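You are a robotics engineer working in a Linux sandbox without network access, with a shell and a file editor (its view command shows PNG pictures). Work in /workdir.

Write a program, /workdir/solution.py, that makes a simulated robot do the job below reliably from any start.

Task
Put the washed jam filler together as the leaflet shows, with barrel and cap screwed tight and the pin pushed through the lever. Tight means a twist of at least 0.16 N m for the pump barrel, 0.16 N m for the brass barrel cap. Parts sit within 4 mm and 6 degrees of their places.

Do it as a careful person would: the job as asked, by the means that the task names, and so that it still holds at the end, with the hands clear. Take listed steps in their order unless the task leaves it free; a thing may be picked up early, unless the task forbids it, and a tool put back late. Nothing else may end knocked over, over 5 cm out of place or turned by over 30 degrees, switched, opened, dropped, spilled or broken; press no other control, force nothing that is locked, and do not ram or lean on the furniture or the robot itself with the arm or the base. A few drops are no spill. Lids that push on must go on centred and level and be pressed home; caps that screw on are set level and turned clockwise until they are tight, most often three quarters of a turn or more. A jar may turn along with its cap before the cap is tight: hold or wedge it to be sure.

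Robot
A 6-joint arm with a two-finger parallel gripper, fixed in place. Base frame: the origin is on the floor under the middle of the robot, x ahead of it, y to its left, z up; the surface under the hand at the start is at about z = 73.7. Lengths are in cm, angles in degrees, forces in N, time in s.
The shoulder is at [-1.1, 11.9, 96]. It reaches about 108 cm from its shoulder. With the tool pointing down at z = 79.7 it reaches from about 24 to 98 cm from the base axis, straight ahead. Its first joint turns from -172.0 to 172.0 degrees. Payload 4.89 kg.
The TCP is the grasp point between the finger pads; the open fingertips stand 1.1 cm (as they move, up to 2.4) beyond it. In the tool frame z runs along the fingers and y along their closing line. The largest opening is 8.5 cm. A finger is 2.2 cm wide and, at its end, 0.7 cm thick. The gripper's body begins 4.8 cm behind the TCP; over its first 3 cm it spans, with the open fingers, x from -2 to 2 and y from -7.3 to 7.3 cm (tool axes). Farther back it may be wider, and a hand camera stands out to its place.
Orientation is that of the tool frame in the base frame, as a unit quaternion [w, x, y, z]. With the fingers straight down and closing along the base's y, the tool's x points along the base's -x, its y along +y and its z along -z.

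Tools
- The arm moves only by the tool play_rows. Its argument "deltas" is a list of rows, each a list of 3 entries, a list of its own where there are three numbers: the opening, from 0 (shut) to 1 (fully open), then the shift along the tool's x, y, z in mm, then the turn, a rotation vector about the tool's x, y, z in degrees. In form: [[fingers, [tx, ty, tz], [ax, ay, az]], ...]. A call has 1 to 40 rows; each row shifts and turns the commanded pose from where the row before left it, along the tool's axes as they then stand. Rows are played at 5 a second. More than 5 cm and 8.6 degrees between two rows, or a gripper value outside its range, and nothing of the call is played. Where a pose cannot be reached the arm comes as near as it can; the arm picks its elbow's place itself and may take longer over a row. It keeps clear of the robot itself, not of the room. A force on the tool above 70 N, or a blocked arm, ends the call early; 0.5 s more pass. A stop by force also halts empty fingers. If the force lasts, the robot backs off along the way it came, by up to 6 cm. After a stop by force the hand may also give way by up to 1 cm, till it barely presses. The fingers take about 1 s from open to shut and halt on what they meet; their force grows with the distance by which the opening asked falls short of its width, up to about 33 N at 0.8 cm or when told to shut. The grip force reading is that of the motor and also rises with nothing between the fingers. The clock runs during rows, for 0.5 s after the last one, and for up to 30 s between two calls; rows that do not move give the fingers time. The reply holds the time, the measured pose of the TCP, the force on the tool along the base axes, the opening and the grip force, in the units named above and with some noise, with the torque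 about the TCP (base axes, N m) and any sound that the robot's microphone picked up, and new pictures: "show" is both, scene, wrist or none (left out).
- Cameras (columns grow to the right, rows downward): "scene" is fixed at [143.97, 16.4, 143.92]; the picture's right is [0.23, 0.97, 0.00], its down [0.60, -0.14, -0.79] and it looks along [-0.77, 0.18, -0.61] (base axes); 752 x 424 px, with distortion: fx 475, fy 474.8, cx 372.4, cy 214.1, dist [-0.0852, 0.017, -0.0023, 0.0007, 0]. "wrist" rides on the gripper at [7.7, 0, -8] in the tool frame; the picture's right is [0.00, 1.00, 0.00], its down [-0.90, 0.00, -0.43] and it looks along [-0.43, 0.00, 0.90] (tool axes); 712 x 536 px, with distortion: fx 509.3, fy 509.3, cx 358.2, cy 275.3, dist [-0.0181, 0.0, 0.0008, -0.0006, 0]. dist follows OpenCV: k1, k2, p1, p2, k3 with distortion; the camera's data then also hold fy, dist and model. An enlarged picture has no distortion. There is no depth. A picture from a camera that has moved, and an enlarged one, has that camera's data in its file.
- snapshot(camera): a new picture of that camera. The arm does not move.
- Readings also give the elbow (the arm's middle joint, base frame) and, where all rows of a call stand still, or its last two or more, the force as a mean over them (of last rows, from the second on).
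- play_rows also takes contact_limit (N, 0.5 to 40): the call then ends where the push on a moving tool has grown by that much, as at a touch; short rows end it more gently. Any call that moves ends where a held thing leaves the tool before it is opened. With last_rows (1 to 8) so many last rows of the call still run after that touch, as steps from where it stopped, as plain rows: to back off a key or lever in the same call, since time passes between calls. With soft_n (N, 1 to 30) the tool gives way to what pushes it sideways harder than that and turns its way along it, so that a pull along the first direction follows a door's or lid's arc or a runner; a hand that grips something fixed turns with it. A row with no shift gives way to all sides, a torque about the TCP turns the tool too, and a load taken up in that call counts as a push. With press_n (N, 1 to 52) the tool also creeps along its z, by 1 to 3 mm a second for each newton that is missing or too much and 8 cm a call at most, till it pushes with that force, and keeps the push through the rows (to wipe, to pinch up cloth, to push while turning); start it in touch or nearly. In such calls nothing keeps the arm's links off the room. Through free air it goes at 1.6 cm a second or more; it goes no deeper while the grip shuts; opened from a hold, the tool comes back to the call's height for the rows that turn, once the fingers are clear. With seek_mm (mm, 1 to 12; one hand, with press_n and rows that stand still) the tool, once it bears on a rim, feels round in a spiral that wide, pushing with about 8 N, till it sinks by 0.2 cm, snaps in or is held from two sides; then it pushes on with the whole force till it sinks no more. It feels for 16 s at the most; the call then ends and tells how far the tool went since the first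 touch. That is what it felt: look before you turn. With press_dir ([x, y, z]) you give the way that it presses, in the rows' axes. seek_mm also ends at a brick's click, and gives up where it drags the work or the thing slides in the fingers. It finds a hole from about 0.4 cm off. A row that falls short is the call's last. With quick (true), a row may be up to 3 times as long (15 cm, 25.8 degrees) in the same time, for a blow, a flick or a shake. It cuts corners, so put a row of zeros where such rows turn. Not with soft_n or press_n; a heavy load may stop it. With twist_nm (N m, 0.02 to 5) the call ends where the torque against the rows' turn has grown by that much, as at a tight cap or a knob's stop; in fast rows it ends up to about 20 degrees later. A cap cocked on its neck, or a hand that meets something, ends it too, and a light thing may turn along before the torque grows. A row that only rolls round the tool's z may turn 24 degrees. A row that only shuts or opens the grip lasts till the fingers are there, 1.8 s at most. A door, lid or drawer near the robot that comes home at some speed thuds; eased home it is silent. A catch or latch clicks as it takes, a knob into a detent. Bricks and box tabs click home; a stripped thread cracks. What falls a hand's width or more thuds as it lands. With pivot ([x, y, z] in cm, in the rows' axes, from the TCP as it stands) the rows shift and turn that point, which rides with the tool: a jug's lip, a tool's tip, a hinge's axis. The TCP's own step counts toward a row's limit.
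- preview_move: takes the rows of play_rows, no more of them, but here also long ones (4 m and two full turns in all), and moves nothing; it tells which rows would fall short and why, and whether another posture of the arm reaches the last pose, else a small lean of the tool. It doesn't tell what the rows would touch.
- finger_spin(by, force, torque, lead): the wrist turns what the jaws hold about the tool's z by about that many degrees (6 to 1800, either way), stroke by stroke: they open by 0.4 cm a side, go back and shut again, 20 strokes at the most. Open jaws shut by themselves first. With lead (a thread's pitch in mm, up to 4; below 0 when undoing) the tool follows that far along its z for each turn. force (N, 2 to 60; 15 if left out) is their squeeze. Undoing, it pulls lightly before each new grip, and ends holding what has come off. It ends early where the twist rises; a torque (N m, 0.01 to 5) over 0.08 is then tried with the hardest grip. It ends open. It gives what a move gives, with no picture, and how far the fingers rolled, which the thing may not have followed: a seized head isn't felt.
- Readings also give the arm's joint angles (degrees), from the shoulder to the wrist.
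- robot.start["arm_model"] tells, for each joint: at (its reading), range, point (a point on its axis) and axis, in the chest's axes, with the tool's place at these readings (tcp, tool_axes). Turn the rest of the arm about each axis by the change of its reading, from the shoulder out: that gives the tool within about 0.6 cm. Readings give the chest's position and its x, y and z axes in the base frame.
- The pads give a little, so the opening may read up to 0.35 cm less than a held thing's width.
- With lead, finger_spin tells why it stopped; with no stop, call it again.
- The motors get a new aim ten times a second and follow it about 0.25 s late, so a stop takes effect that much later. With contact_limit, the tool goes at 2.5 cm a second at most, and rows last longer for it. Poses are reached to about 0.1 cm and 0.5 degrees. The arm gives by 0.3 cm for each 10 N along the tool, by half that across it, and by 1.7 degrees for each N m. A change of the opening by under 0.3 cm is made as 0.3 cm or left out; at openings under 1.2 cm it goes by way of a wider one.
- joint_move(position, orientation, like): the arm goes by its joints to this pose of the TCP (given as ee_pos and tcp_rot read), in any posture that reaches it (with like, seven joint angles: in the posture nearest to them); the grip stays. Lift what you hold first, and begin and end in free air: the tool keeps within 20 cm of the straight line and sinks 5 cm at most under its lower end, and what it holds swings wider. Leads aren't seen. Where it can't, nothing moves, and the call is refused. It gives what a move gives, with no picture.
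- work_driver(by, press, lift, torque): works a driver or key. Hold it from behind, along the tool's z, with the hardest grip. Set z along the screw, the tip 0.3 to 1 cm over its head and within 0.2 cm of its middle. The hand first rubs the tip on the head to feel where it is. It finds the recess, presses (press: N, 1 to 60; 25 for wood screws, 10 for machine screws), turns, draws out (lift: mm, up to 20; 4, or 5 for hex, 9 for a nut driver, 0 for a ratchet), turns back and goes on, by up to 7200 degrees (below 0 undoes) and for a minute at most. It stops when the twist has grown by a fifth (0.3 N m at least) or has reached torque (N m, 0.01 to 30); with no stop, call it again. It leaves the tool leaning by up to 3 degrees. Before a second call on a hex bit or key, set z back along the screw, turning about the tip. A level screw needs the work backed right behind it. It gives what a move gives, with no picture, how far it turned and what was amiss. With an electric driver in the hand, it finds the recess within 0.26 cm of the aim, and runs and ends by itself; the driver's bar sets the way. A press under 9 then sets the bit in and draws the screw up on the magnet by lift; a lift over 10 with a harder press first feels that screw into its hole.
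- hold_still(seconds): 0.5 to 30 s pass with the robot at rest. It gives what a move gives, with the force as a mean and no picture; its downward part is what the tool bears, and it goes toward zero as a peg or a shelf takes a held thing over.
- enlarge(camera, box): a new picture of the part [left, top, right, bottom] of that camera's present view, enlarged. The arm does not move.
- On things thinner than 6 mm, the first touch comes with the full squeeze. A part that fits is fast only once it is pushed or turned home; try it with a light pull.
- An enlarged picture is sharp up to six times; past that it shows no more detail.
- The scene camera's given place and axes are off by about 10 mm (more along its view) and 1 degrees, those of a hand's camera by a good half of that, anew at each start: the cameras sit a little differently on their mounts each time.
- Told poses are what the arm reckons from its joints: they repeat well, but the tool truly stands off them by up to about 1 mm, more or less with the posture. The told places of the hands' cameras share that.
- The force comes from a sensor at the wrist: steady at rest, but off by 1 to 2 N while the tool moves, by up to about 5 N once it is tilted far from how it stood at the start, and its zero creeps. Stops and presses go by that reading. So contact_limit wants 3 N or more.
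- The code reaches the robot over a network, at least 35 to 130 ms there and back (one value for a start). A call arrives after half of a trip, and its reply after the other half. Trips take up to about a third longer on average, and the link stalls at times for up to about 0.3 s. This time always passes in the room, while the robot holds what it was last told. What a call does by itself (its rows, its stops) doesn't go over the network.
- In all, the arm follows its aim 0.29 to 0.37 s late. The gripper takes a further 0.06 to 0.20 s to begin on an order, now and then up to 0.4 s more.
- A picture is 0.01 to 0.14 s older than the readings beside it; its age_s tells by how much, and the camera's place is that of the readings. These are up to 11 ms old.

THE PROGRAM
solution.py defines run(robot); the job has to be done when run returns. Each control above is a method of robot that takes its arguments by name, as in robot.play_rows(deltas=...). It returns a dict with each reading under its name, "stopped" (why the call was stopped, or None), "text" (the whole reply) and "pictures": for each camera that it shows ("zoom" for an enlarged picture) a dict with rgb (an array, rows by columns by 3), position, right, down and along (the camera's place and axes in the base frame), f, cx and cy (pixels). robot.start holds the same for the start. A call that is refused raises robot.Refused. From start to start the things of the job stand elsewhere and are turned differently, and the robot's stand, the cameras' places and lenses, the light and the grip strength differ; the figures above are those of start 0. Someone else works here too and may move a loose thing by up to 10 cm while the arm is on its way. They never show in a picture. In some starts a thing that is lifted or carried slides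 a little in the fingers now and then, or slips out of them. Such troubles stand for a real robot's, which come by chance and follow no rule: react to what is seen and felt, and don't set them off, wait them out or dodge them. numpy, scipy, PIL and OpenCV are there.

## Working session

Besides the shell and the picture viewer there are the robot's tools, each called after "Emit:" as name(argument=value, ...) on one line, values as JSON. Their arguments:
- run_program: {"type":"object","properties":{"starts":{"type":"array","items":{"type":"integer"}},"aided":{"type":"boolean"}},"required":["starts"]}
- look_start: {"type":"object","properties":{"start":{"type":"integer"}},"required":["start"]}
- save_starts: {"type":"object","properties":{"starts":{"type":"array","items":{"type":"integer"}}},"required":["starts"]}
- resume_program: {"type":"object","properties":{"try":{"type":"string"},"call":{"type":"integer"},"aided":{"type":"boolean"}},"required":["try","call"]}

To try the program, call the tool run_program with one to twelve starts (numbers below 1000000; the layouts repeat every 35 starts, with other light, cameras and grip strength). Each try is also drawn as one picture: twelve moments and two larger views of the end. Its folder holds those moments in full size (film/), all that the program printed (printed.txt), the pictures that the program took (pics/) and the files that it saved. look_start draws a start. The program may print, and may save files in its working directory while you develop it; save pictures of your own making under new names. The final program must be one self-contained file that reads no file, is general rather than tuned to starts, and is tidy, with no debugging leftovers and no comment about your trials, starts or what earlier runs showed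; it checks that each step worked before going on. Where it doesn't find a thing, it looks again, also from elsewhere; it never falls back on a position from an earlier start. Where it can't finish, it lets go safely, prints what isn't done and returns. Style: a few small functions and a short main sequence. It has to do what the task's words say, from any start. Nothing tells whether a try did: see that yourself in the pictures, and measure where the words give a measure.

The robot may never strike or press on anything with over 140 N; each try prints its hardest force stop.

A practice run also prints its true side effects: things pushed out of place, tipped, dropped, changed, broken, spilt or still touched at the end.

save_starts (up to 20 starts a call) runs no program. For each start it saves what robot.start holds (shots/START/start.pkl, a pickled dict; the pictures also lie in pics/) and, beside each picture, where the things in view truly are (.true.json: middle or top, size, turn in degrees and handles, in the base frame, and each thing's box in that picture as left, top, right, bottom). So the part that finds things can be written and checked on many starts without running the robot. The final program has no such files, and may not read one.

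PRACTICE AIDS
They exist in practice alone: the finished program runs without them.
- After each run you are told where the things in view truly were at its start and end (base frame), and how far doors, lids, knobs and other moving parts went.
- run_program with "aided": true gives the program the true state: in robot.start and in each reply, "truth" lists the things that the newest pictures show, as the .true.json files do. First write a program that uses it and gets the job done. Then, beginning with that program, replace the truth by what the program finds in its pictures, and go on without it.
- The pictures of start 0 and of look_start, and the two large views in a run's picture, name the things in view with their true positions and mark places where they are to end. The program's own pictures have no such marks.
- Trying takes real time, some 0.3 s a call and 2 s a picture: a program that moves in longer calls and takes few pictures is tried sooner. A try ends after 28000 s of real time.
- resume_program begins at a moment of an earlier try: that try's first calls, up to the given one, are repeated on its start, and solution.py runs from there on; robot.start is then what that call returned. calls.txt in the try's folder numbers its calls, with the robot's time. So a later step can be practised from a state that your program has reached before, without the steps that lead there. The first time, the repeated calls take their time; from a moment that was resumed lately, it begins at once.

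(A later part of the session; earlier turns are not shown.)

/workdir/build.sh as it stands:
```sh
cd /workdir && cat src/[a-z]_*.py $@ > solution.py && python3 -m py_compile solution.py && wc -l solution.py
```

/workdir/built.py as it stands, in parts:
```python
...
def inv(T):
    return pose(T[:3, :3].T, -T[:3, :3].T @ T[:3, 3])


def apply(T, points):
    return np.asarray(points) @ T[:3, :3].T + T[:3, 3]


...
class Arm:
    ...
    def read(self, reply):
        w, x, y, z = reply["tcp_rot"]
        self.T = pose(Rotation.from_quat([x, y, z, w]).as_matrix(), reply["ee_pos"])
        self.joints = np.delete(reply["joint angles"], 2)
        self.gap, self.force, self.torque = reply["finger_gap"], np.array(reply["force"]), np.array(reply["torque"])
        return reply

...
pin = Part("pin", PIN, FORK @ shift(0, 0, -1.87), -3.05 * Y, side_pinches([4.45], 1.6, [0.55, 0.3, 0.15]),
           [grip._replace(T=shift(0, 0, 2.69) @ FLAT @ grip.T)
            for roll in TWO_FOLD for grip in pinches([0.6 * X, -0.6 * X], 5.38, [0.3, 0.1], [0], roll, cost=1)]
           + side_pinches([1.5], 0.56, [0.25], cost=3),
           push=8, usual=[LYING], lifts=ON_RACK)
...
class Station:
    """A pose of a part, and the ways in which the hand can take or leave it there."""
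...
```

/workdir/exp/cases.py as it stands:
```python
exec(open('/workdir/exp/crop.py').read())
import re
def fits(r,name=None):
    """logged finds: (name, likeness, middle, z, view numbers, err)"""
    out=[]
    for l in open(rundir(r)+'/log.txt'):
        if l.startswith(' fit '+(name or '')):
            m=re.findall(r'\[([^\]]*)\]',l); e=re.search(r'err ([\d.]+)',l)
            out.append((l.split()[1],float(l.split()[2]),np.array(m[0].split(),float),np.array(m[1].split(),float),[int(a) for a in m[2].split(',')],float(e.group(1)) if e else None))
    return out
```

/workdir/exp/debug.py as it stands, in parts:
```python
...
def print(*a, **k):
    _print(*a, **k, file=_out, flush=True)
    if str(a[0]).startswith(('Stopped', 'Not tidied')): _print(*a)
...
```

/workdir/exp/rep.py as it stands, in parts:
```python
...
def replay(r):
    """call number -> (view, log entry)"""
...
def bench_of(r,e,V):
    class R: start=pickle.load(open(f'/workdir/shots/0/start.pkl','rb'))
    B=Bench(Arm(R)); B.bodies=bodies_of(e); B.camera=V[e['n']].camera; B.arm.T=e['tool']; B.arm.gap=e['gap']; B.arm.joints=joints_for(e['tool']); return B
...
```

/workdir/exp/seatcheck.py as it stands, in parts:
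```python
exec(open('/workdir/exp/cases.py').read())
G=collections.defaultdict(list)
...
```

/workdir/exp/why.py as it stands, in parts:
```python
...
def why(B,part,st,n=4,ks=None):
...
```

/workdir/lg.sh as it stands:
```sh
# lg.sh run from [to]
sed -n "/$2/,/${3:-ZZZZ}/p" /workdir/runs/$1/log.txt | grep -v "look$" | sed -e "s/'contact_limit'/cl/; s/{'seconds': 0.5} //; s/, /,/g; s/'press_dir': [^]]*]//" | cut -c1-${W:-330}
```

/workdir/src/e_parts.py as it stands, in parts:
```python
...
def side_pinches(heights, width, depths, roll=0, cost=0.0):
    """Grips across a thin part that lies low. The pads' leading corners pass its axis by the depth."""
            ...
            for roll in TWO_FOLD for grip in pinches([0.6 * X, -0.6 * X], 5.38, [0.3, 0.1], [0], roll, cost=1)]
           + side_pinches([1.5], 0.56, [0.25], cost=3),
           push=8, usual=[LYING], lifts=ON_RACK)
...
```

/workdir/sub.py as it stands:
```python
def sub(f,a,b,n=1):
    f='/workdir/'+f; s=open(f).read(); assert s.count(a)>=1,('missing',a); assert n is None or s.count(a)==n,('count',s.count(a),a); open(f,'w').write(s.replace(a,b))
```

```bash
cd /workdir && W=200 ./lg.sh 020_start49 "== pin"; W=200 ./lg.sh 020_start14 "== pin" "== hopper"
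```

```text
== pin after call 421
  #422 t1107 play14  p[59.26,79.55,85.2] F[0.8,-0.8,2.5] M[-0.11,0.13,0.08] g8.53/0.1 
  #424 t1110 play7  p[64.17,78.65,85.02] F[0.3,-1.8,2.6] M[-0.04,-0.02,0.0] g8.53/0.1 
 fit pin 0.72 [62.93 85.81 75.99] z[0.88 0.47 0.01] [423,425]  err 0.1 [] 1s
 plan 1.2s NONE
 plan 1.0s NONE
 SHOVE None
Trying again: there is no way to grip the pin.
  #426 t1119 play2  p[64.21,78.6,85.22] F[0.8,-1.8,2.4] M[-0.01,0.07,0.04] g8.53/0.0 
  #428 t1124 play15  p[57.26,81.09,85.16] F[1.2,0.1,3.2] M[-0.23,0.29,0.05] g8.53/0.2 
 fit pin 0.71 [62.93 85.84 75.97] z[0.89 0.46 0.01] [427,429]  err 0.1 [] 1s
 plan 1.1s NONE
 plan 1.1s NONE
 SHOVE None
Trying again: there is no way to grip the pin.
  #430 t1130 play2  p[57.26,81.1,85.29] F[0.4,0.3,2.5] M[-0.21,0.15,0.0] g8.53/0.1 
  #432 t1135 play15  p[64.2,78.5,85.22] F[0.9,-1.9,3.2] M[-0.04,0.05,0.07] g8.53/0.1 
 fit pin 0.70 [62.93 85.82 75.99] z[0.89 0.46 0.01] [431,433]  err 0.1 [] 1s
 plan 1.0s NONE
 plan 1.0s NONE
 SHOVE None
Trying again: there is no way to grip the pin.
  #434 t1142 play7  p[59.22,79.43,85.18] F[1.2,-0.8,2.4] M[-0.09,0.2,0.11] g8.53/0.1 
  #436 t1145 play7  p[64.2,78.51,85.18] F[0.4,-2.0,2.5] M[0.02,-0.01,0.0] g8.53/0.0 
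 fit pin 0.70 [62.94 85.84 75.96] z[0.89 0.46 0.01] [435,437]  err 0.1 [0.18] 1s
 plan 1.1s NONE
 plan 1.0s NONE
 SHOVE None
Trying again: there is no way to grip the pin.
  #438 t1151 play2  p[64.26,78.62,85.19] F[0.6,-2.1,2.4] M[0.05,0.02,0.02] g8.53/0.1 
  #440 t1156 play14  p[57.27,81.13,85.21] F[0.9,0.4,2.6] M[-0.22,0.22,0.04] g8.53/0.0 
 fit pin 0.71 [62.92 85.81 76.  ] z[0.89 0.46 0.01] [439,441]  err 0.1 [] 1s
 plan 1.2s NONE
 plan 1.0s NONE
 SHOVE None
Trying again: there is no way to grip the pin.
  #442 t1163 play3  p[55.88,79.87,89.09] F[0.7,0.9,1.2] M[-0.2,0.11,-0.04] g8.53/0.0 
  #444 t1166 play13  p[64.08,78.6,85.15] F[0.8,-2.3,3.1] M[0.03,0.02,0.04] g8.53/0.1 
 fit pin 0.68 [62.92 85.84 75.97] z[0.89 0.45 0.03] [443,445]  err 0.1 [] 1s
 plan 1.2s NONE
 plan 1.1s NONE
 SHOVE None
Trying again: there is no way to grip the pin.
  #446 t1176 play2  p[64.21,78.55,85.16] F[0.6,-2.1,2.6] M[0.02,0.02,0.03] g8.53/0.0 
  #448 t1181 play15  p[57.31,81.1,85.22] F[0.4,0.2,2.9] M[-0.22,0.18,0.03] g8.53/0.1 
 fit pin 0.71 [62.93 85.8  75.99] z[0.89 0.46 0.01] [447,449]  err 0.1 [] 1s
 plan 1.1s NONE
 plan 1.0s NONE
 SHOVE None
Trying again: there is no way to grip the pin.
  #450 t1190 play3  p[55.82,79.84,89.18] F[0.8,0.6,1.1] M[-0.15,0.13,-0.02] g8.53/0.1 
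  #452 t1193 play7  p[61.64,78.56,85.15] F[0.7,-1.8,2.8] M[-0.04,0.08,0.07] g8.53/0.0 
 fit pin 0.66 [62.95 85.89 75.85] z[0.89 0.44 0.07] [451,453]  err 0.1 [] 1s
 plan 1.2s NONE
 plan 1.1s NONE
 SHOVE None
Trying again: there is no way to grip the pin.
  #454 t1201 play3  p[61.0,75.08,87.49] F[1.2,-1.5,2.6] M[-0.03,0.17,0.1] g8.53/0.0 
  #456 t1204 play7  p[55.81,79.95,88.91] F[0.9,0.4,1.4] M[-0.14,0.13,0.01] g8.53/0.0 
 fit pin 0.65 [62.92 85.83 75.94] z[0.89 0.45 0.01] [455,457]  err 0.0 [] 1s
 plan 1.1s NONE
 plan 1.0s NONE
 SHOVE None
Trying again: there is no way to grip the pin.
  #458 t1210 play2  p[55.87,79.85,89.0] F[0.7,0.3,1.6] M[-0.15,0.11,-0.01] g8.53/0.0 
  #460 t1214 play11  p[64.17,78.55,85.17] F[1.2,-1.9,3.1] M[-0.02,0.08,0.06] g8.53/0.1 
 fit pin 0.65 [62.91 85.86 75.89] z[0.89 0.44 0.07] [459,461]  err 0.1 [] 1s
 plan 1.1s NONE
 plan 1.1s NONE
 SHOVE None
Trying again: there is no way to grip the pin.
  #462 t1221 play7  p[58.31,77.85,88.96] F[1.2,-0.6,1.8] M[-0.03,0.18,0.06] g8.53/0.0 
  #464 t1224 play7  p[64.16,78.64,85.11] F[0.8,-2.1,3.1] M[-0.02,0.04,0.04] g8.53/0.1 
 fit pin 0.70 [62.93 85.81 75.98] z[0.88 0.47 0.  ] [463,465]  err 0.1 [] 1s
 plan 1.0s NONE
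 plan 1.0s NONE
 SHOVE None
Trying again: there is no way to grip the pin.
  #466 t1231 play2  p[64.22,78.55,85.22] F[0.2,-1.7,2.8] M[-0.03,-0.05,-0.02] g8.53/0.1 
  #468 t1234 play11  p[54.54,78.84,94.42] F[0.1,0.6,0.5] M[-0.12,0.0,-0.02] g8.53/0.0 
 fit pin 0.65 [62.91 85.89 75.94] z[0.9  0.44 0.03] [467,469]  err 0.1 [] 1s
 plan 1.2s NONE
 plan 1.1s NONE
 SHOVE None
Trying again: there is no way to grip the pin.
  #470 t1243 play4  p[54.46,78.87,87.6] F[0.9,-0.2,2.5] M[-0.14,0.21,0.04] g8.53/0.1 
  #472 t1247 play12  p[64.5,76.77,89.03] F[0.5,-1.3,2.5] M[0.0,0.03,0.03] g8.53/0.1 
 fit pin 0.67 [62.92 85.83 75.98] z[0.89 0.46 0.01] [471,473]  err 0.1 [] 1s
 plan 1.1s NONE
 plan 1.2s NONE
 SHOVE None
Trying again: there is no way to grip the pin.
  #474 t1255 play3  p[64.21,78.51,85.18] F[1.1,-2.3,2.6] M[0.04,0.07,0.05] g8.53/0.1 
  #476 t1258 play11  p[55.8,79.97,89.1] F[1.4,0.1,1.2] M[-0.1,0.2,0.05] g8.53/0.0 
 fit pin 0.69 [62.9  85.82 75.96] z[0.89 0.45 0.03] [475,477]  err 0.1 [] 1s
 plan 1.1s NONE
 plan 1.1s NONE
 SHOVE None
Trying again: there is no way to grip the pin.
Stopped: there is no way to grip the pin. Not fitted: pin,hopper,lid.
  #478 t1271 play27  p[-16.94,51.33,119.75] F[0.1,1.6,0.4] M[-0.25,0.02,-0.06] g8.53/0.1 
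  #480 t1275 play12  p[-3.82,66.2,119.71] F[-0.9,1.2,0.0] M[-0.21,-0.15,0.01] g8.53/0.1 
 fit leaflet 0.75 [-1.16 50.87 87.89] z[0. 0. 1.] [479,481]  err 0.2 [0.47] 2s
  #482 t1280 play3  p[-3.81,66.21,119.71] F[-0.83,1.17,0.15] M[-0.21,-0.13,0.01] g2.32/0.0 
  #483 t1285 play19  p[22.05,43.3,104.43] F[0.3,-2.5,2.7] M[0.07,-0.25,-0.21] g2.32/0.0 
 fit leaflet 0.80 [-1.   50.56 88.36] z[ 0.01 -0.01  1.  ] [484] True err 0.2
  #485 t1289 play12 {cl: 5} p[18.81,45.24,101.08] F[0.3,-3.1,3.1] M[0.12,-0.3,-0.26] g2.32/0.0 
 fit leaflet 0.73 [-1.12 50.49 88.44] z[-0.   -0.02  1.  ] [486] True err 0.2
  #487 t1292 play3  p[18.82,45.23,101.07] F[0.5,-3.09,3.08] M[0.14,-0.33,-0.26] g0.28/36.2 
  #488 t1294 play9 {cl: 10} p[20.49,41.81,101.06] F[-0.9,-1.8,3.5] M[-0.07,0.15,-0.36] g0.32/36.9 
  #489 t1296 play3  p[20.58,41.87,101.08] F[-0.3,-2.47,2.55] M[0.13,-0.26,-0.3] g2.39/0.1 
  #490 t1299 play8  p[23.6,39.83,104.45] F[-0.6,-2.4,2.6] M[0.05,-0.31,-0.26] g2.39/0.1 
 fit leaflet 0.76 [ 1.07 47.96 88.34] z[ 0.01 -0.02  1.  ] [491] True err 0.3
  #492 t1301 play4  p[23.75,39.79,111.38] F[0.1,-2.8,2.5] M[0.1,-0.24,-0.27] g2.39/0.1 
== pin after call 406
  #407 t1063 play15  p[59.9,80.42,85.67] F[0.4,1.1,-0.8] M[-0.11,0.01,-0.03] g8.51/0.0 
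  #409 t1066 play9  p[64.19,78.29,84.87] F[0.6,2.0,-0.6] M[-0.21,0.06,0.05] g8.51/0.0 
 fit pin 0.73 [62.92 85.71 75.55] z[ 0.88  0.47 -0.  ] [408,410]  err 0.1 [] 1s
 plan 1.1s NONE
 plan 10.0s cost 4.9 open 2.6 tilt 42 q[ 53.  80.  30. 149. 106.  19.] cost 3.4 open 2.6 tilt 42 q[ 73.  48. 107. 196.  78. -13.] [-2.22  0.    0.73] stopover
  #411 t1088 play19  p[14.66,51.03,119.36] F[0.5,0.5,-1.5] M[-0.1,0.1,0.0] g8.51/0.0 
  #413 t1096 play32  p[12.59,27.43,110.13] F[0.5,1.8,-0.9] M[-0.22,0.09,0.09] g8.51/0.0 
 fit leaflet 0.79 [-1.13 50.94 87.51] z[-0.   -0.01  1.  ] [412,414]  err 0.2 [] 2s
  #415 t1102 play3  p[12.59,27.44,110.14] F[0.62,1.66,-1.02] M[-0.2,0.12,0.1] g2.37/0.0 
  #416 t1110 play33  p[21.87,42.74,103.99] F[1.0,3.0,-0.9] M[-0.29,0.17,0.34] g2.37/0.0 
 fit leaflet 0.61 [-0.89 50.8  87.6 ] z[ 0.02 -0.01  1.  ] [417] True err 0.2
  #418 t1114 play12 {cl: 5} p[18.71,44.7,100.69] F[1.0,2.5,-0.7] M[-0.28,0.15,0.3] g2.37/0.2 
 fit leaflet 0.38 [-2.28 50.3  88.19] z[-0.09 -0.05  1.  ] [419] False err 0.2
  #420 t1117 play8  p[21.85,42.75,104.0] F[0.9,3.0,-1.0] M[-0.3,0.19,0.33] g2.4/0.0 
Trying again: the fingers missed the leaflet.
  #421 t1122 play17  p[59.7,80.49,85.63] F[0.7,0.5,-0.7] M[-0.03,0.05,0.0] g2.37/0.1 
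  #422 t1124 play3  p[59.7,80.48,85.64] F[0.87,0.76,-0.85] M[-0.07,0.09,0.01] g8.51/0.1 
  #424 t1127 play9  p[64.3,78.34,84.79] F[0.8,1.9,-0.7] M[-0.21,0.1,0.06] g8.51/0.1 
 fit pin 0.75 [62.94 85.76 75.5 ] z[0.88 0.47 0.  ] [423,425]  err 0.1 [] 1s
 plan 1.2s NONE
 plan 1.1s NONE
 SHOVE None
Trying again: there is no way to grip the pin.
  #426 t1137 play12  p[59.83,80.54,85.71] F[-0.1,0.6,-0.9] M[-0.04,-0.05,-0.05] g8.51/0.1 
  #428 t1140 play11  p[64.26,78.46,84.75] F[0.8,1.5,-1.1] M[-0.13,0.11,0.07] g8.51/0.0 
 fit pin 0.75 [62.94 85.73 75.54] z[0.88 0.47 0.  ] [427,429]  err 0.1 [] 1s
 plan 1.1s NONE
 plan 9.7s cost 5.4 open 2.6 tilt 42 q[ 53.  80.  31. 150. 106.  19.] cost 3.6 open 2.6 tilt 42 q[ 63.  47.  98. 161.  51. -66.] [-2.22  0.    0.73] stopover
  #430 t1161 play20  p[13.53,45.57,119.2] F[0.1,0.3,-1.4] M[-0.05,0.04,-0.01] g8.51/0.1 
  #432 t1165 play12  p[8.91,68.25,116.7] F[-0.5,-0.8,-2.0] M[0.04,-0.03,0.01] g8.51/0.1 
 fit leaflet 0.82 [-1.1  51.09 87.45] z[-0.  0.  1.] [431,433]  err 0.2 [0.57] 2s
  #434 t1171 play3  p[8.92,68.24,116.71] F[-0.41,-0.64,-2.08] M[-0.02,-0.03,0.02] g2.37/0.1 
  #435 t1178 play32  p[21.92,43.05,104.05] F[1.0,2.6,-1.2] M[-0.25,0.21,0.3] g2.37/0.1 
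 fit leaflet 0.65 [-1.01 50.83 87.76] z[ 0.01 -0.01  1.  ] [436] True err 0.2
  #437 t1182 play12 {cl: 5} p[18.74,45.11,100.62] F[1.0,2.7,-1.1] M[-0.26,0.2,0.3] g2.37/0.1 
 fit leaflet 0.53 [-1.15 50.84 87.87] z[-0.   -0.01  1.  ] [438] True err 0.2
  #439 t1185 play3  p[18.75,45.1,100.62] F[0.93,2.2,-1.02] M[-0.23,0.16,0.36] g0.29/33.6 
  #440 t1190 play21 {cl: 10} p[10.82,51.02,100.63] F[1.1,1.6,-1.5] M[-0.22,0.04,0.26] g0.29/33.3 
  #441 t1192 play3  p[10.82,51.01,100.62] F[1.36,2.17,-1.07] M[-0.21,0.24,0.29] g2.4/0.0 
  #442 t1194 play8  p[13.91,48.99,103.9] F[1.1,2.3,-0.9] M[-0.25,0.2,0.27] g2.4/0.0 
 fit leaflet 0.66 [-8.95 56.97 87.46] z[0. 0. 1.] [443] True err 0.2
  #444 t1199 play18  p[61.82,79.83,85.58] F[0.3,1.0,-1.1] M[-0.1,0.01,-0.02] g2.4/0.0 
  #445 t1202 play3  p[61.82,79.82,85.6] F[0.37,1.02,-0.93] M[-0.11,0.03,-0.01] g8.51/0.0 
  #447 t1205 play10  p[57.21,83.69,85.71] F[0.3,-0.5,-1.2] M[0.1,-0.04,0.01] g8.51/0.1 
 fit pin 0.64 [62.94 85.78 75.44] z[0.89 0.46 0.05] [446,448]  err 0.1 [] 1s
 plan 1.0s NONE
 plan 1.0s NONE
 SHOVE None
Trying again: there is no way to grip the pin.
  #449 t1213 play7  p[59.31,79.38,89.73] F[0.1,0.4,-1.6] M[-0.01,-0.02,-0.02] g8.51/0.0 
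  #451 t1216 play7  p[55.96,83.23,84.66] F[-0.2,-0.5,-0.9] M[0.11,-0.1,0.02] g8.51/0.1 
 fit pin 0.69 [62.98 85.81 75.42] z[0.89 0.45 0.04] [450,452]  err 0.1 [] 1s
 plan 1.0s NONE
 plan 1.0s NONE
 SHOVE None
Trying again: there is no way to grip the pin.
  #453 t1222 play2  p[56.02,83.28,84.67] F[0.4,-0.6,-0.5] M[0.13,0.0,0.04] g8.51/0.1 
  #455 t1226 play13  p[64.28,78.55,84.76] F[0.7,1.1,-0.7] M[-0.12,0.09,0.03] g8.51/0.0 
 fit pin 0.75 [62.93 85.78 75.49] z[0.89 0.45 0.01] [454,456]  err 0.0 [] 1s
 plan 1.1s NONE
 plan 1.0s NONE
 SHOVE [0.34 0.94 0.  ]
  #457 t1234 play3  p[64.27,78.55,84.75] F[0.73,1.11,-0.52] M[-0.13,0.1,0.03] g0.0/28.2 
  #458 t1236 play6  p[60.9,81.32,80.67] F[0.1,0.6,0.0] M[-0.07,0.0,-0.03] g0.0/27.5 
 fit pin 0.74 [62.9  85.85 75.44] z[0.89 0.45 0.01] [459] True err 0.0
  #460 t1239 play7 {cl: 5} p[60.95,81.31,77.7] F[0.6,0.9,-0.3] M[-0.08,0.03,-0.04] g0.0/27.7 
  #461 t1242 play11 {cl: 5} p[62.55,85.55,77.73] F[-0.3,0.6,0.1] M[-0.06,-0.03,-0.06] g0.0/28.1 
  #462 t1245 play8  p[62.54,85.55,80.73] F[0.2,0.6,-0.3] M[-0.04,-0.02,-0.06] g0.0/28.0 
  #463 t1247 play8  p[59.47,81.07,88.62] F[0.7,0.9,-1.1] M[-0.06,0.06,-0.03] g0.0/27.6 
  #464 t1250 play3  p[59.49,81.07,88.61] F[0.65,0.65,-0.8] M[-0.05,0.06,-0.03] g8.48/0.0 
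  #466 t1253 play7  p[51.57,84.51,92.23] F[0.2,-0.4,-1.4] M[0.12,-0.05,0.0] g8.48/0.1 
 fit pin 0.66 [63.47 86.76 75.63] z[ 0.99  0.13 -0.03] [465,467]  err 0.3 [] 1s
 plan 1.0s NONE
 plan 1.0s NONE
 SHOVE [0.77 0.64 0.  ]
  #468 t1262 play3  p[51.59,84.49,92.22] F[0.3,-0.51,-1.44] M[0.12,-0.05,0.0] g0.0/30.1 
  #469 t1265 play10  p[59.45,82.91,80.84] F[0.4,0.6,-0.7] M[-0.03,0.01,-0.04] g0.0/30.7 
 fit pin 0.71 [63.53 86.94 75.49] z[ 1.    0.09 -0.  ] [470] True err 0.3
  #471 t1268 play8 {cl: 5} p[59.44,82.91,77.76] F[0.2,0.3,-0.2] M[-0.01,-0.01,-0.03] g0.0/30.9 
  #472 t1271 play10 {cl: 5} p[62.75,85.73,77.85] F[0.1,0.1,0.8] M[-0.01,-0.03,-0.04] g0.0/30.4 
  #473 t1273 play8  p[62.83,85.8,80.79] F[1.2,0.2,-0.7] M[0.02,0.09,0.01] g0.0/30.3 
  #474 t1275 play4  p[62.47,82.52,84.85] F[0.6,0.4,-0.5] M[-0.02,0.04,-0.02] g0.0/30.7 
  #475 t1278 play3  p[62.46,82.52,84.83] F[0.7,0.45,-0.54] M[0.0,0.05,-0.02] g8.51/0.1 
  #477 t1281 play7  p[48.32,82.56,97.52] F[0.3,-1.1,-1.6] M[0.2,-0.04,0.03] g8.51/0.1 
 fit pin 0.69 [63.58 86.86 75.53] z[0.99 0.12 0.02] [476,478]  err 0.2 [] 1s
  #479 t1285 play7  p[60.54,81.61,85.78] F[0.0,0.2,-0.3] M[-0.03,-0.02,-0.03] g8.51/0.1 
  #481 t1288 play7  p[64.85,79.55,84.78] F[0.8,1.5,-0.7] M[-0.17,0.1,0.05] g8.51/0.1 
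  #483 t1292 play13  p[51.07,82.38,92.31] F[0.0,-0.7,-1.4] M[0.14,-0.09,0.02] g8.51/0.1 
 fit pin 0.68 [63.62 86.9  75.55] z[ 0.99  0.11 -0.01] [480,482,484]  err 0.2 [] 2s
 plan 0.9s NONE
 plan 0.8s NONE
 SHOVE [0.87 0.5  0.  ]
  #485 t1300 play3  p[51.08,82.38,92.31] F[0.02,-0.82,-1.44] M[0.16,-0.06,0.03] g0.0/30.3 
  #486 t1305 play15  p[58.99,83.45,80.61] F[0.0,0.4,-0.3] M[-0.02,-0.03,-0.05] g0.0/29.9 
 fit pin 0.78 [63.78 86.92 75.23] z[0.99 0.07 0.07] [487] True err 0.2
  #488 t1308 play7 {cl: 5} p[58.93,83.6,77.67] F[0.3,0.4,-0.6] M[-0.01,0.0,-0.04] g0.0/29.9 
  #489 t1311 play11 {cl: 5} p[62.89,85.77,77.65] F[0.1,0.5,-0.7] M[0.0,-0.03,-0.07] g0.0/30.1 
  #490 t1313 play8  p[62.89,85.75,80.6] F[0.4,0.3,-0.4] M[0.01,0.0,-0.03] g0.0/30.6 
  #491 t1318 play17  p[59.53,82.78,88.74] F[0.6,-0.5,-1.1] M[0.11,0.03,0.0] g0.0/30.4 
  #492 t1320 play3  p[59.54,82.78,88.73] F[0.46,-0.54,-1.24] M[0.1,0.01,-0.01] g8.51/0.2 
  #494 t1324 play7  p[65.35,81.32,84.76] F[0.4,1.7,-1.0] M[-0.17,0.02,-0.02] g8.51/0.0 
 fit pin 0.65 [63.96 87.34 75.44] z[ 1.   -0.04  0.03] [493,495]  err 0.1 [] 1s
 plan 9.2s cost 5.8 open 7.4 tilt 50 q[ 41.  87.  21. 148.  57. 145.] cost 1.4 open 7.4 tilt 0 q[ 78.  53.  69. 122.  90.  78.] [-0.6  -1.82  2.69] stopover
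  #496 t1343 play3  p[65.34,81.32,84.75] F[0.33,1.26,-0.97] M[-0.09,0.03,-0.01] g7.44/0.1 
  #497 t1349 play26  p[63.65,82.41,80.29] F[1.3,1.7,-0.7] M[-0.12,0.1,0.1] g7.44/0.0 
 fit pin 0.72 [64.01 87.29 75.21] z[ 1.   -0.03  0.03] [498] True err 0.1
  #499 t1353 play12 {cl: 5} p[63.77,86.36,77.1] F[1.5,1.6,-0.5] M[-0.12,0.12,0.12] g7.44/0.1 
 fit pin 0.75 [64.01 87.21 75.18] z[ 1.   -0.04  0.07] [500] True err 0.1
  #501 t1356 play3  p[63.86,86.44,77.11] F[1.28,1.58,-0.41] M[-0.14,0.11,0.09] g5.41/37.7 
  #502 t1358 play8 {cl: 15} p[63.84,86.41,80.09] F[1.2,1.7,-0.8] M[-0.11,0.09,0.08] g5.41/37.6 
   held 0.81 [-0.09 -0.05  0.08] [0.6 0.  0.2] loose 0.73 [-0.16 -0.04  0.16] [ 0.6 11.9  0.2] 0.4s
  #504 t1367 play33  p[9.08,78.28,79.87] F[0.3,-0.9,-1.1] M[0.11,0.04,0.01] g5.41/36.8 
   held 0.80 [-0.06 -0.01  0.05] [ 0.1 -0.   0.3] loose 0.70 [-0.13  0.01  0.12] [ 0.  -4.6  0.2] 0.4s
  #506 t1370 play6 {cl: 4} p[9.07,78.25,77.39] F[0.4,-0.4,-2.0] M[0.04,0.06,-0.01] g5.41/37.0 
  #507 t1372 play6 {cl: 4} p[9.02,78.38,76.79] F[0.1,-0.3,-1.3] M[0.01,0.02,-0.01] g5.41/37.5 
  #508 t1374 play3  p[9.02,78.38,76.79] F[0.13,0.01,-1.12] M[-0.04,0.04,0.0] g7.39/0.1 
  #509 t1377 play8  p[9.01,78.39,81.77] F[0.0,-0.2,-2.1] M[0.01,0.01,-0.03] g7.39/0.1 
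  #510 t1379 play7  p[7.57,76.45,86.34] F[0.6,-0.1,-1.6] M[0.02,0.07,-0.02] g7.39/0.0 
  #511 t1382 play3  p[7.57,76.45,86.34] F[0.43,-0.05,-1.53] M[-0.03,0.04,-0.02] g8.48/0.1 
  #513 t1386 play15  p[10.89,77.49,86.66] F[-0.1,-0.4,-1.8] M[0.02,-0.02,-0.02] g8.48/0.1 
 fit pin 0.68 [ 9.54 78.37 75.03] z[-0.02  1.    0.01] [512,514]  err 0.1 [] 1s
 plan 0.7s cost 0.9 open 3.6 tilt 0 q[ 78.  55.  65. 120.  90. -13.] cost 2.3 open 3.6 tilt 10 q[ 63.  53.  45. 103.  99. -29.] [-1.79  0.    4.45] 
  #515 t1391 play3  p[10.89,77.49,86.67] F[-0.03,-0.45,-1.85] M[0.05,-0.01,-0.01] g3.65/0.1 
  #516 t1393 play8  p[9.52,80.13,81.86] F[-0.3,-0.4,-1.7] M[0.03,-0.05,0.0] g3.65/0.1 
 fit pin 0.78 [ 9.48 78.49 74.76] z[0.01 1.   0.01] [517] True err 0.1
  #518 t1397 play12 {cl: 5} p[9.57,80.06,76.75] F[0.5,0.0,-1.7] M[0.0,0.09,0.0] g3.65/0.1 
 fit pin 0.78 [ 9.5  78.45 74.86] z[-0.01  1.    0.  ] [519] True err 0.1
  #520 t1400 play3  p[9.57,80.06,76.76] F[0.65,-0.24,-1.68] M[0.04,0.1,0.0] g1.57/37.8 
  #521 t1402 play8 {cl: 15} p[9.55,80.05,79.83] F[0.3,-0.3,-1.7] M[0.03,0.06,-0.03] g1.57/37.7 
   held 0.85 [-0.05 -0.05  0.1 ] [0.  0.8 0. ] loose 0.75 [-0.3  -0.02  0.61] [-0.  -6.6  0.1] 0.4s
  #523 t1409 play23  p[36.42,83.98,93.04] F[-0.2,-0.7,-1.8] M[0.09,-0.06,0.02] g1.57/38.3 
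   held 0.78 [-0.05  0.03 -0.07] [-0.  -0.4  0.1] loose 0.71 [-0.04  0.03 -0.08] [-0.  -0.3  0.1] 0.5s
   base 0.80 moved [-0.05  0.09 -0.01]
  #525 t1412 play3 {cl: 5} p[36.38,83.18,93.07] F[0.7,-0.9,-1.8] M[0.13,0.07,0.02] g1.57/37.6 
  #526 t1417 play20 {cl: 5} p[36.53,79.78,93.02] F[0.4,-0.1,-2.8] M[0.05,0.07,-0.01] g1.57/38.4 stopped in row 20: the force on the tool changed by as much as was asked; the commanded pose now lies on
  #527 t1420 play8 {'press_n': 8,} p[36.52,79.77,93.03] F[0.94,7.69,-1.79] M[0.07,0.01,0.01] g1.57/37.8 
  #528 t1422 play3  p[36.53,79.77,93.03] F[0.34,-0.04,-1.63] M[0.01,0.03,-0.02] g3.65/0.1 
  #529 t1424 play8  p[35.6,79.89,97.96] F[0.4,-0.6,-2.0] M[0.09,0.02,0.0] g3.65/0.1 
 fit pin 0.69 [36.81 78.35 90.9 ] z[-0.    1.   -0.07] [530] True err 0.2
  #531 t1427 play7  p[32.66,64.86,110.25] F[0.8,0.3,-2.0] M[-0.05,0.13,0.01] g3.65/0.0 
  #532 t1430 play3  p[32.65,64.88,110.25] F[0.48,0.18,-1.7] M[-0.01,0.14,0.0] g8.51/0.1 
  #534 t1434 play15  p[17.67,77.38,110.27] F[-0.2,-1.0,-1.2] M[0.13,-0.03,0.0] g8.51/0.1 
  #536 t1438 play15  p[31.29,82.02,112.72] F[-0.3,-0.3,-1.5] M[0.06,-0.03,-0.03] g8.51/0.0 
== hopper after call 537
```

```bash
cd /workdir && cat exp/crop.py exp/why.py; ls runs/020_start49 runs/020_start49/pics | head -20; cat p1.sh
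```

```text
__name__='x'
exec(open('/workdir/exp/rep.py').read())
def crop(v,b,size=380,others=(),raw=False,rad=None,mid=None):
    c=apply(v.to_lens(b),b.shape.middle if mid is None else mid); r=v.f*(rad or b.shape.radius*1.1)/c[2]; u=v.pixels(c); k=size/2/r
    M=np.array([[k,0,size/2-k*u[0]],[0,k,size/2-k*u[1]]]); im=cv2.warpAffine(v.rgb,M,(size,size),flags=cv2.INTER_CUBIC)
    for s in [] if raw else sight([b],[v],.1,others):
        Q,m,bb=s.match(.03)
        for p,w in zip(v.pixels(Q)@M[:,:2].T+M[:,2],bb): cv2.circle(im,tuple(np.round(p*16).astype(int)),9,(0,255,255) if w>.35 else (255,0,255),-1,cv2.LINE_AA,4)
    return im
__name__='x'
exec(open('/workdir/exp/p1.py').read())
def why(B,part,st,n=4,ks=None):
    res=[]; names={id(b):t.name for t,b in B.bodies.items()}
    for k,o in st.options.items():
        if ks and k not in ks: continue
        for e,tool in o:
            g=part.grips[k]; r=[]; op=max(g.width+.7,1.5)
            for nm,P,w in (('shut',tool,g.width),('at',tool,op),('lift',shift(st.lift)@tool,g.width),('lift2',shift(st.lift/2)@tool,g.width),('back',tool@shift(0,0,-5),op),('back2',tool@shift(0,0,-2),op)):
                qq=joints_for(P)
                for b in B.obstacles(part)+[Body(part.shape,st.T)]*(nm=='at'): r.append((-9 if qq is None else round(float(min(B.gaps(qq,w,[b]))),2),nm,names.get(id(b),'self/ped')))
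            res.append((min(r),round(angle(tool[:3,2],-Z)),k,round(e,1),joints_for(tool).round()))
    res.sort(key=lambda r:-r[0][0]); print(part.name,len(res))
    for r in res[:n]: print('    ',*r)
runs/020_start49:
calls.txt
film
film.png
log.pkl
log.txt
mark.pkl
pics
printed.txt
solution.py

runs/020_start49/pics:
000_scene.json
000_scene.png
000_wrist.json
000_wrist.png
003_zoom.json
003_zoom.png
006_zoom.json
006_zoom.png
export OMP_NUM_THREADS=1 OPENBLAS_NUM_THREADS=1; (python3 exp/p1.py 0 1 2 3 4 5 6 7 8 9 > /tmp/a.txt 2>&1 &  python3 exp/p1.py 10 11 12 13 14 15 16 17 18 19 > /tmp/b.txt 2>&1; wait); cat /tmp/a.txt /tmp/b.txt
```

```bash
cd /workdir && python3 exp/rep.py 020_start49 .8 423 425 467 && ls shots/14/pics
```

```text
000_scene.json
000_scene.png
000_scene.true.json
000_wrist.json
000_wrist.png
000_wrist.true.json
```

View /workdir/v/a.png

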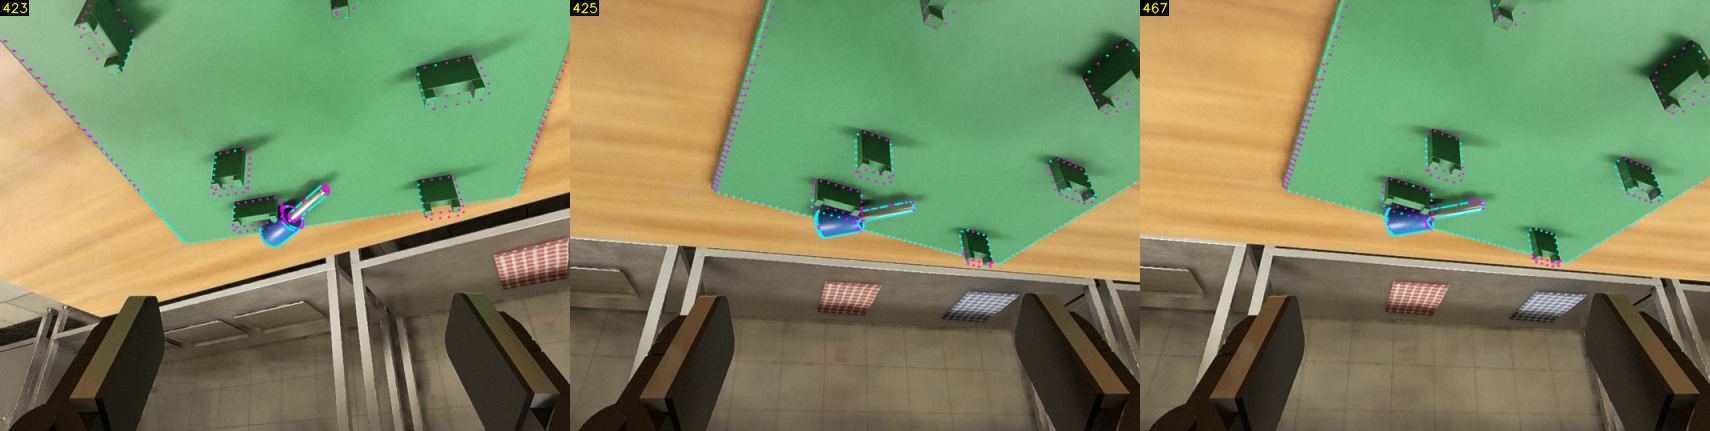

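View /workdir/runs/020_start49/pics/000_scene.png

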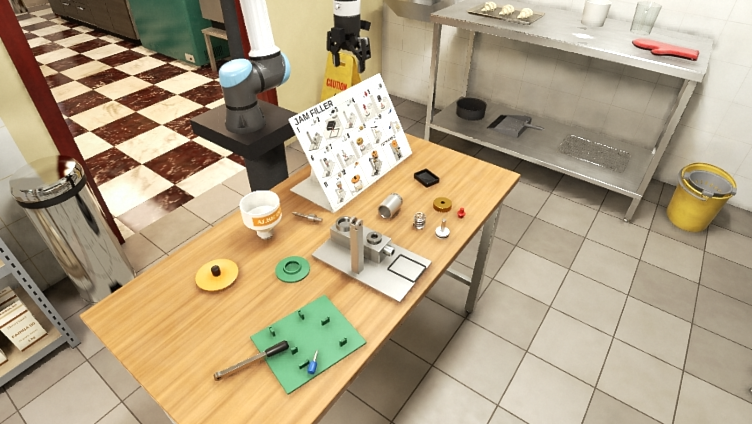

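```bash
cd /workdir && cat exp/rep.py exp/p1.py
```

```text
exec(open('/workdir/exp/dev.py').read())
def rundir(r): return glob.glob(f'/workdir/runs/{r}')[0]
def replay(r):
    """call number -> (view, log entry)"""
    L=pickle.load(open(rundir(r)+'/log.pkl','rb')); cam=Body(None,L[-1]['camera'],[.6]*3+[.4]*3); cam.prior=np.eye(4)
    class Lazy(dict):
        def __missing__(s,n):
            e=E[n]; s[n]=View(load(F[sorted(E).index(n)]),cam,e['tool'],e['gap']); s[n].n=n; return s[n]
    F=sorted(glob.glob(rundir(r)+'/pics/*_zoom.png'),key=lambda f:int(f.split('/')[-1].split('_')[0]))
    E={e['n']:e for e in L}
    return Lazy(),E
def bodies_of(e): return {globals()[k]:Body(globals()[k].shape,T,globals()[k].doubt) for k,T in e['bodies'].items()}
def held_of(e): return [] if e['held'] is None else [Body(globals()[e['part']].shape,e['held'],on_tool=True)]
def bench_of(r,e,V):
    class R: start=pickle.load(open(f'/workdir/shots/0/start.pkl','rb'))
    B=Bench(Arm(R)); B.bodies=bodies_of(e); B.camera=V[e['n']].camera; B.arm.T=e['tool']; B.arm.gap=e['gap']; B.arm.joints=joints_for(e['tool']); return B
if __name__=='__main__' and len(sys.argv)>2:
    V,E=replay(sys.argv[1]); ims=[]; ns=[int(a) for a in sys.argv[3:]]; keys=sorted(E)
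    for n in ns:
        e=E[abs(n)]; nxt=E[keys[min(keys.index(abs(n))+1,len(keys)-1)]]
        bs=[b for t,b in bodies_of(nxt if e['held'] is None and nxt['held'] is None else e).items() if t is not table]+held_of(e)
        ims.append(draw(V[n],bs,1,bs) if n>0 else V[-n].rgb)
    grid(ims,min(3,len(ims)),'/workdir/v/a.png',float(sys.argv[2]),[str(n) for n in ns])
exec(open('exp/dev.py').read())
def truth_bench(s):
    class R: start=pickle.load(open(f'shots/{s}/start.pkl','rb'))
    B=Bench(Arm(R)); B.views_of=lambda *a: []; z=D[s][TN['base']]['foot_top_z'][0]
    B.bodies[table]=Body(TABLE,find_table([View(R.start['pictures']['scene'],Body(None,np.eye(4)),B.arm.T,8.5)],z))
    for n,tn in TN.items():
        t=D[s].get(tn); th=globals()[n]
        if not t: continue
        A=turn(Z,t['yaw'])
        if n in('pin','nozzle'): A=turn(Z,t['yaw']-90)@LYING
        if n in('barrel','lever'): A=A@LYING@turn(Z,90*(n=='lever' and t['tilt']>60))
        if n=='hopper' and t['tilt']>30: A=turn(Z,t['yaw']-90)@turn(Y,63)
        T=shift(t['centre'][:2],z+(0 if t['foot_top_z'][0]<z+.3 else t['foot_top_z'][0]-z))@resting(th.shape,A)
        B.bodies[th]=Body(th.shape,T)
    return B
if __name__=='__main__':
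  for s in map(int,sys.argv[1:]):
    B=truth_bench(s); print('\n',s,end=': ')
    for part in [pan, nozzle, valve, spring, barrel, piston, cap, lever, pin, hopper, lid]:
        t=time.time()
        m=plan_move(B,part); note=''
        if lies_flat(part,B.bodies[part].T): note='flat%s '%bool(rolling_stroke(B,B.bodies[part].T))
        if not m and leaflet in B.bodies:
            T=leaflet_aside(B,part)
            if T is not None:
                c=Station(B,leaflet,B.bodies[leaflet].T,.5*Z).move_to(Station(B,leaflet,T,.5*Z))[0]
                note+=f'LEAF{(inv(B.bodies[leaflet].T)@T)[:2,3].round()} c{c:.1f}'; B.bodies[leaflet].T=T; m=plan_move(B,part)
        if not m: print(part.name,f'{time.time()-t:.0f}s FAILED',note,end=' | ')
        elif part is not barrel and (m.cost>4 or note) or time.time()-t>6: print(part.name,f'{time.time()-t:.0f}s', *[f'c{h.cost:.1f} t{angle(h.tool[:3,2],-Z):.0f}' for h in m[1:3]], 'STOP' if m.stopover is not None else '',note,end=' | ',flush=True)
        B.join(part)
```

```bash
cd /workdir && cat > exp/w49.py <<'E'
exec(open('/workdir/exp/why.py').read())
exec(open('/workdir/exp/cases.py').read())
V,E=replay('020_start49')
for n in (427,431):
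    B=bench_of('020_start49',E[n],V); B.bodies.pop(leaflet)
    T=B.bodies[pin].T; print(apply(inv(B.bodies[rack].T)@T,[[0,0,0],[0,0,3],[0,0,5.4]]), B.bodies[rack].T[:3,3], B.bodies[table].T[2,3])
    st=Station(B,pin,T); why(B,pin,st,8)
    print([ (k,pin.grips[k].width) for k in st.options][:60])
E
python3 exp/w49.py
```

```text
[[-0.17 -4.08  1.27]
 [-2.33 -6.17  1.28]
 [-4.05 -7.84  1.29]] [59.26 80.68 74.67] 74.6668099414525
pin 137
     (0.0, 'at', 'drying rack') 42 74 3.4 [ 53.  80.  31. 150. 107.  19.]
     (0.0, 'at', 'drying rack') 43 74 3.3 [ 51.  77.  38. 158.  98.  24.]
     (0.0, 'at', 'drying rack') 42 75 4.3 [  53.   80.   31.  150.  107. -161.]
     (0.0, 'at', 'drying rack') 43 75 4.1 [  51.   77.   38.  158.   98. -156.]
     (-0.02, 'at', 'drying rack') 46 75 4.1 [  49.   76.   43.  165.   90. -151.]
     (-0.02, 'at', 'drying rack') 30 68 3.3 [ 49.  80.  24. 134.  92.  23.]
     (-0.02, 'at', 'drying rack') 34 68 3.0 [ 47.  77.  33. 143.  83.  26.]
     (-0.02, 'at', 'drying rack') 30 69 4.1 [  49.   80.   24.  134.   92. -157.]
[(14, 1.6), (15, 1.6), (32, 1.6), (33, 1.6), (50, 1.6), (51, 1.6), (74, 0.56), (75, 0.56), (76, 0.56), (77, 0.56), (12, 1.6), (13, 1.6), (30, 1.6), (31, 1.6), (48, 1.6), (49, 1.6), (68, 0.56), (69, 0.56), (6, 1.6), (7, 1.6), (24, 1.6), (25, 1.6), (42, 1.6), (43, 1.6), (66, 0.56), (67, 0.56)]
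[[-0.14 -4.14  1.26]
 [-2.32 -6.2   1.27]
 [-4.07 -7.85  1.27]] [59.26 80.68 74.67] 74.6668099414525
pin 137
     (0.02, 'at', 'drying rack') 42 74 3.5 [ 53.  80.  30. 149. 107.  20.]
     (0.02, 'at', 'drying rack') 42 75 4.3 [  53.   80.   30.  149.  107. -160.]
     (-0.02, 'at', 'drying rack') 43 74 3.3 [ 51.  77.  37. 157.  99.  24.]
     (-0.02, 'at', 'drying rack') 43 75 4.1 [  51.   77.   37.  157.   99. -156.]
     (-0.02, 'at', 'drying rack') 46 75 4.1 [  49.   76.   43.  164.   91. -151.]
     (-0.02, 'at', 'drying rack') 30 68 3.3 [ 50.  80.  23. 133.  92.  24.]
     (-0.02, 'at', 'drying rack') 30 69 4.1 [  50.   80.   23.  133.   92. -156.]
     (-0.04, 'shut', 'drying rack') 34 68 3.0 [ 47.  77.  33. 143.  83.  27.]
[(14, 1.6), (15, 1.6), (32, 1.6), (33, 1.6), (50, 1.6), (51, 1.6), (74, 0.56), (75, 0.56), (76, 0.56), (77, 0.56), (12, 1.6), (13, 1.6), (30, 1.6), (31, 1.6), (48, 1.6), (49, 1.6), (68, 0.56), (69, 0.56), (6, 1.6), (7, 1.6), (24, 1.6), (25, 1.6), (42, 1.6), (43, 1.6), (66, 0.56), (67, 0.56)]
```

```bash
cd /workdir && python3 - <<'E'
from sub import sub
sub('src/e_parts.py',"+ side_pinches([1.5], 0.56, [0.25], cost=3),","+ side_pinches([1.8, 1.0], 0.56, [0.25, 0.1], cost=3),")
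E
./build.sh && python3 exp/w49.py
```

```text
1765 solution.py
[[-0.17 -4.08  1.27]
 [-2.33 -6.17  1.28]
 [-4.05 -7.84  1.29]] [59.26 80.68 74.67] 74.6668099414525
pin 276
     (0.39, 'at', 'drying rack') 42 128 3.7 [ 53.  79.  33. 151. 107.  19.]
     (0.39, 'at', 'drying rack') 42 129 4.6 [  53.   79.   33.  151.  107. -161.]
     (0.29, 'shut', 'drying rack') 42 110 3.5 [ 53.  79.  33. 151. 107.  19.]
     (0.29, 'shut', 'drying rack') 42 111 4.4 [  53.   79.   33.  151.  107. -161.]
     (0.28, 'at', 'drying rack') 43 128 3.7 [ 51.  76.  40. 159.  99.  24.]
     (0.28, 'at', 'drying rack') 43 129 4.5 [  51.   76.   40.  159.   99. -156.]
     (0.21, 'shut', 'drying rack') 43 111 4.3 [  51.   76.   40.  159.   99. -156.]
     (0.19, 'at', 'drying rack') 43 110 3.5 [ 51.  76.  40. 159.  99.  24.]
[(14, 1.6), (15, 1.6), (32, 1.6), (33, 1.6), (50, 1.6), (51, 1.6), (74, 0.56), (75, 0.56), (76, 0.56), (77, 0.56), (92, 0.56), (93, 0.56), (94, 0.56), (95, 0.56), (110, 0.56), (111, 0.56), (112, 0.56), (113, 0.56), (128, 0.56), (129, 0.56), (130, 0.56), (131, 0.56), (12, 1.6), (13, 1.6), (30, 1.6), (31, 1.6), (48, 1.6), (49, 1.6), (68, 0.56), (69, 0.56), (86, 0.56), (87, 0.56), (104, 0.56), (105, 0.56), (122, 0.56), (123, 0.56), (6, 1.6), (7, 1.6), (24, 1.6), (25, 1.6), (42, 1.6), (43, 1.6), (66, 0.56), (67, 0.56), (102, 0.56), (103, 0.56), (120, 0.56), (121, 0.56), (84, 0.56), (85, 0.56)]
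[[-0.14 -4.14  1.26]
 [-2.32 -6.2   1.27]
 [-4.07 -7.85  1.27]] [59.26 80.68 74.67] 74.6668099414525
pin 274
     (0.39, 'at', 'drying rack') 42 128 3.8 [ 54.  79.  32. 150. 107.  20.]
     (0.39, 'at', 'drying rack') 42 129 4.6 [  54.   79.   32.  150.  107. -160.]
     (0.27, 'shut', 'drying rack') 42 110 3.6 [ 54.  79.  32. 150. 107.  20.]
     (0.27, 'shut', 'drying rack') 42 111 4.4 [  54.   79.   32.  150.  107. -160.]
     (0.25, 'at', 'drying rack') 43 128 3.7 [ 51.  76.  39. 158.  99.  24.]
     (0.25, 'at', 'drying rack') 43 129 4.5 [  51.   76.   39.  158.   99. -156.]
     (0.19, 'shut', 'drying rack') 43 110 3.5 [ 51.  76.  39. 158.  99.  24.]
     (0.19, 'shut', 'drying rack') 43 111 4.3 [  51.   76.   39.  158.   99. -156.]
[(14, 1.6), (15, 1.6), (32, 1.6), (33, 1.6), (50, 1.6), (51, 1.6), (74, 0.56), (75, 0.56), (76, 0.56), (77, 0.56), (92, 0.56), (93, 0.56), (94, 0.56), (95, 0.56), (110, 0.56), (111, 0.56), (112, 0.56), (113, 0.56), (128, 0.56), (129, 0.56), (130, 0.56), (131, 0.56), (12, 1.6), (13, 1.6), (30, 1.6), (31, 1.6), (48, 1.6), (49, 1.6), (68, 0.56), (69, 0.56), (86, 0.56), (87, 0.56), (104, 0.56), (105, 0.56), (122, 0.56), (123, 0.56), (6, 1.6), (7, 1.6), (24, 1.6), (25, 1.6), (42, 1.6), (43, 1.6), (66, 0.56), (67, 0.56), (102, 0.56), (103, 0.56), (120, 0.56), (121, 0.56), (84, 0.56), (85, 0.56)]
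```

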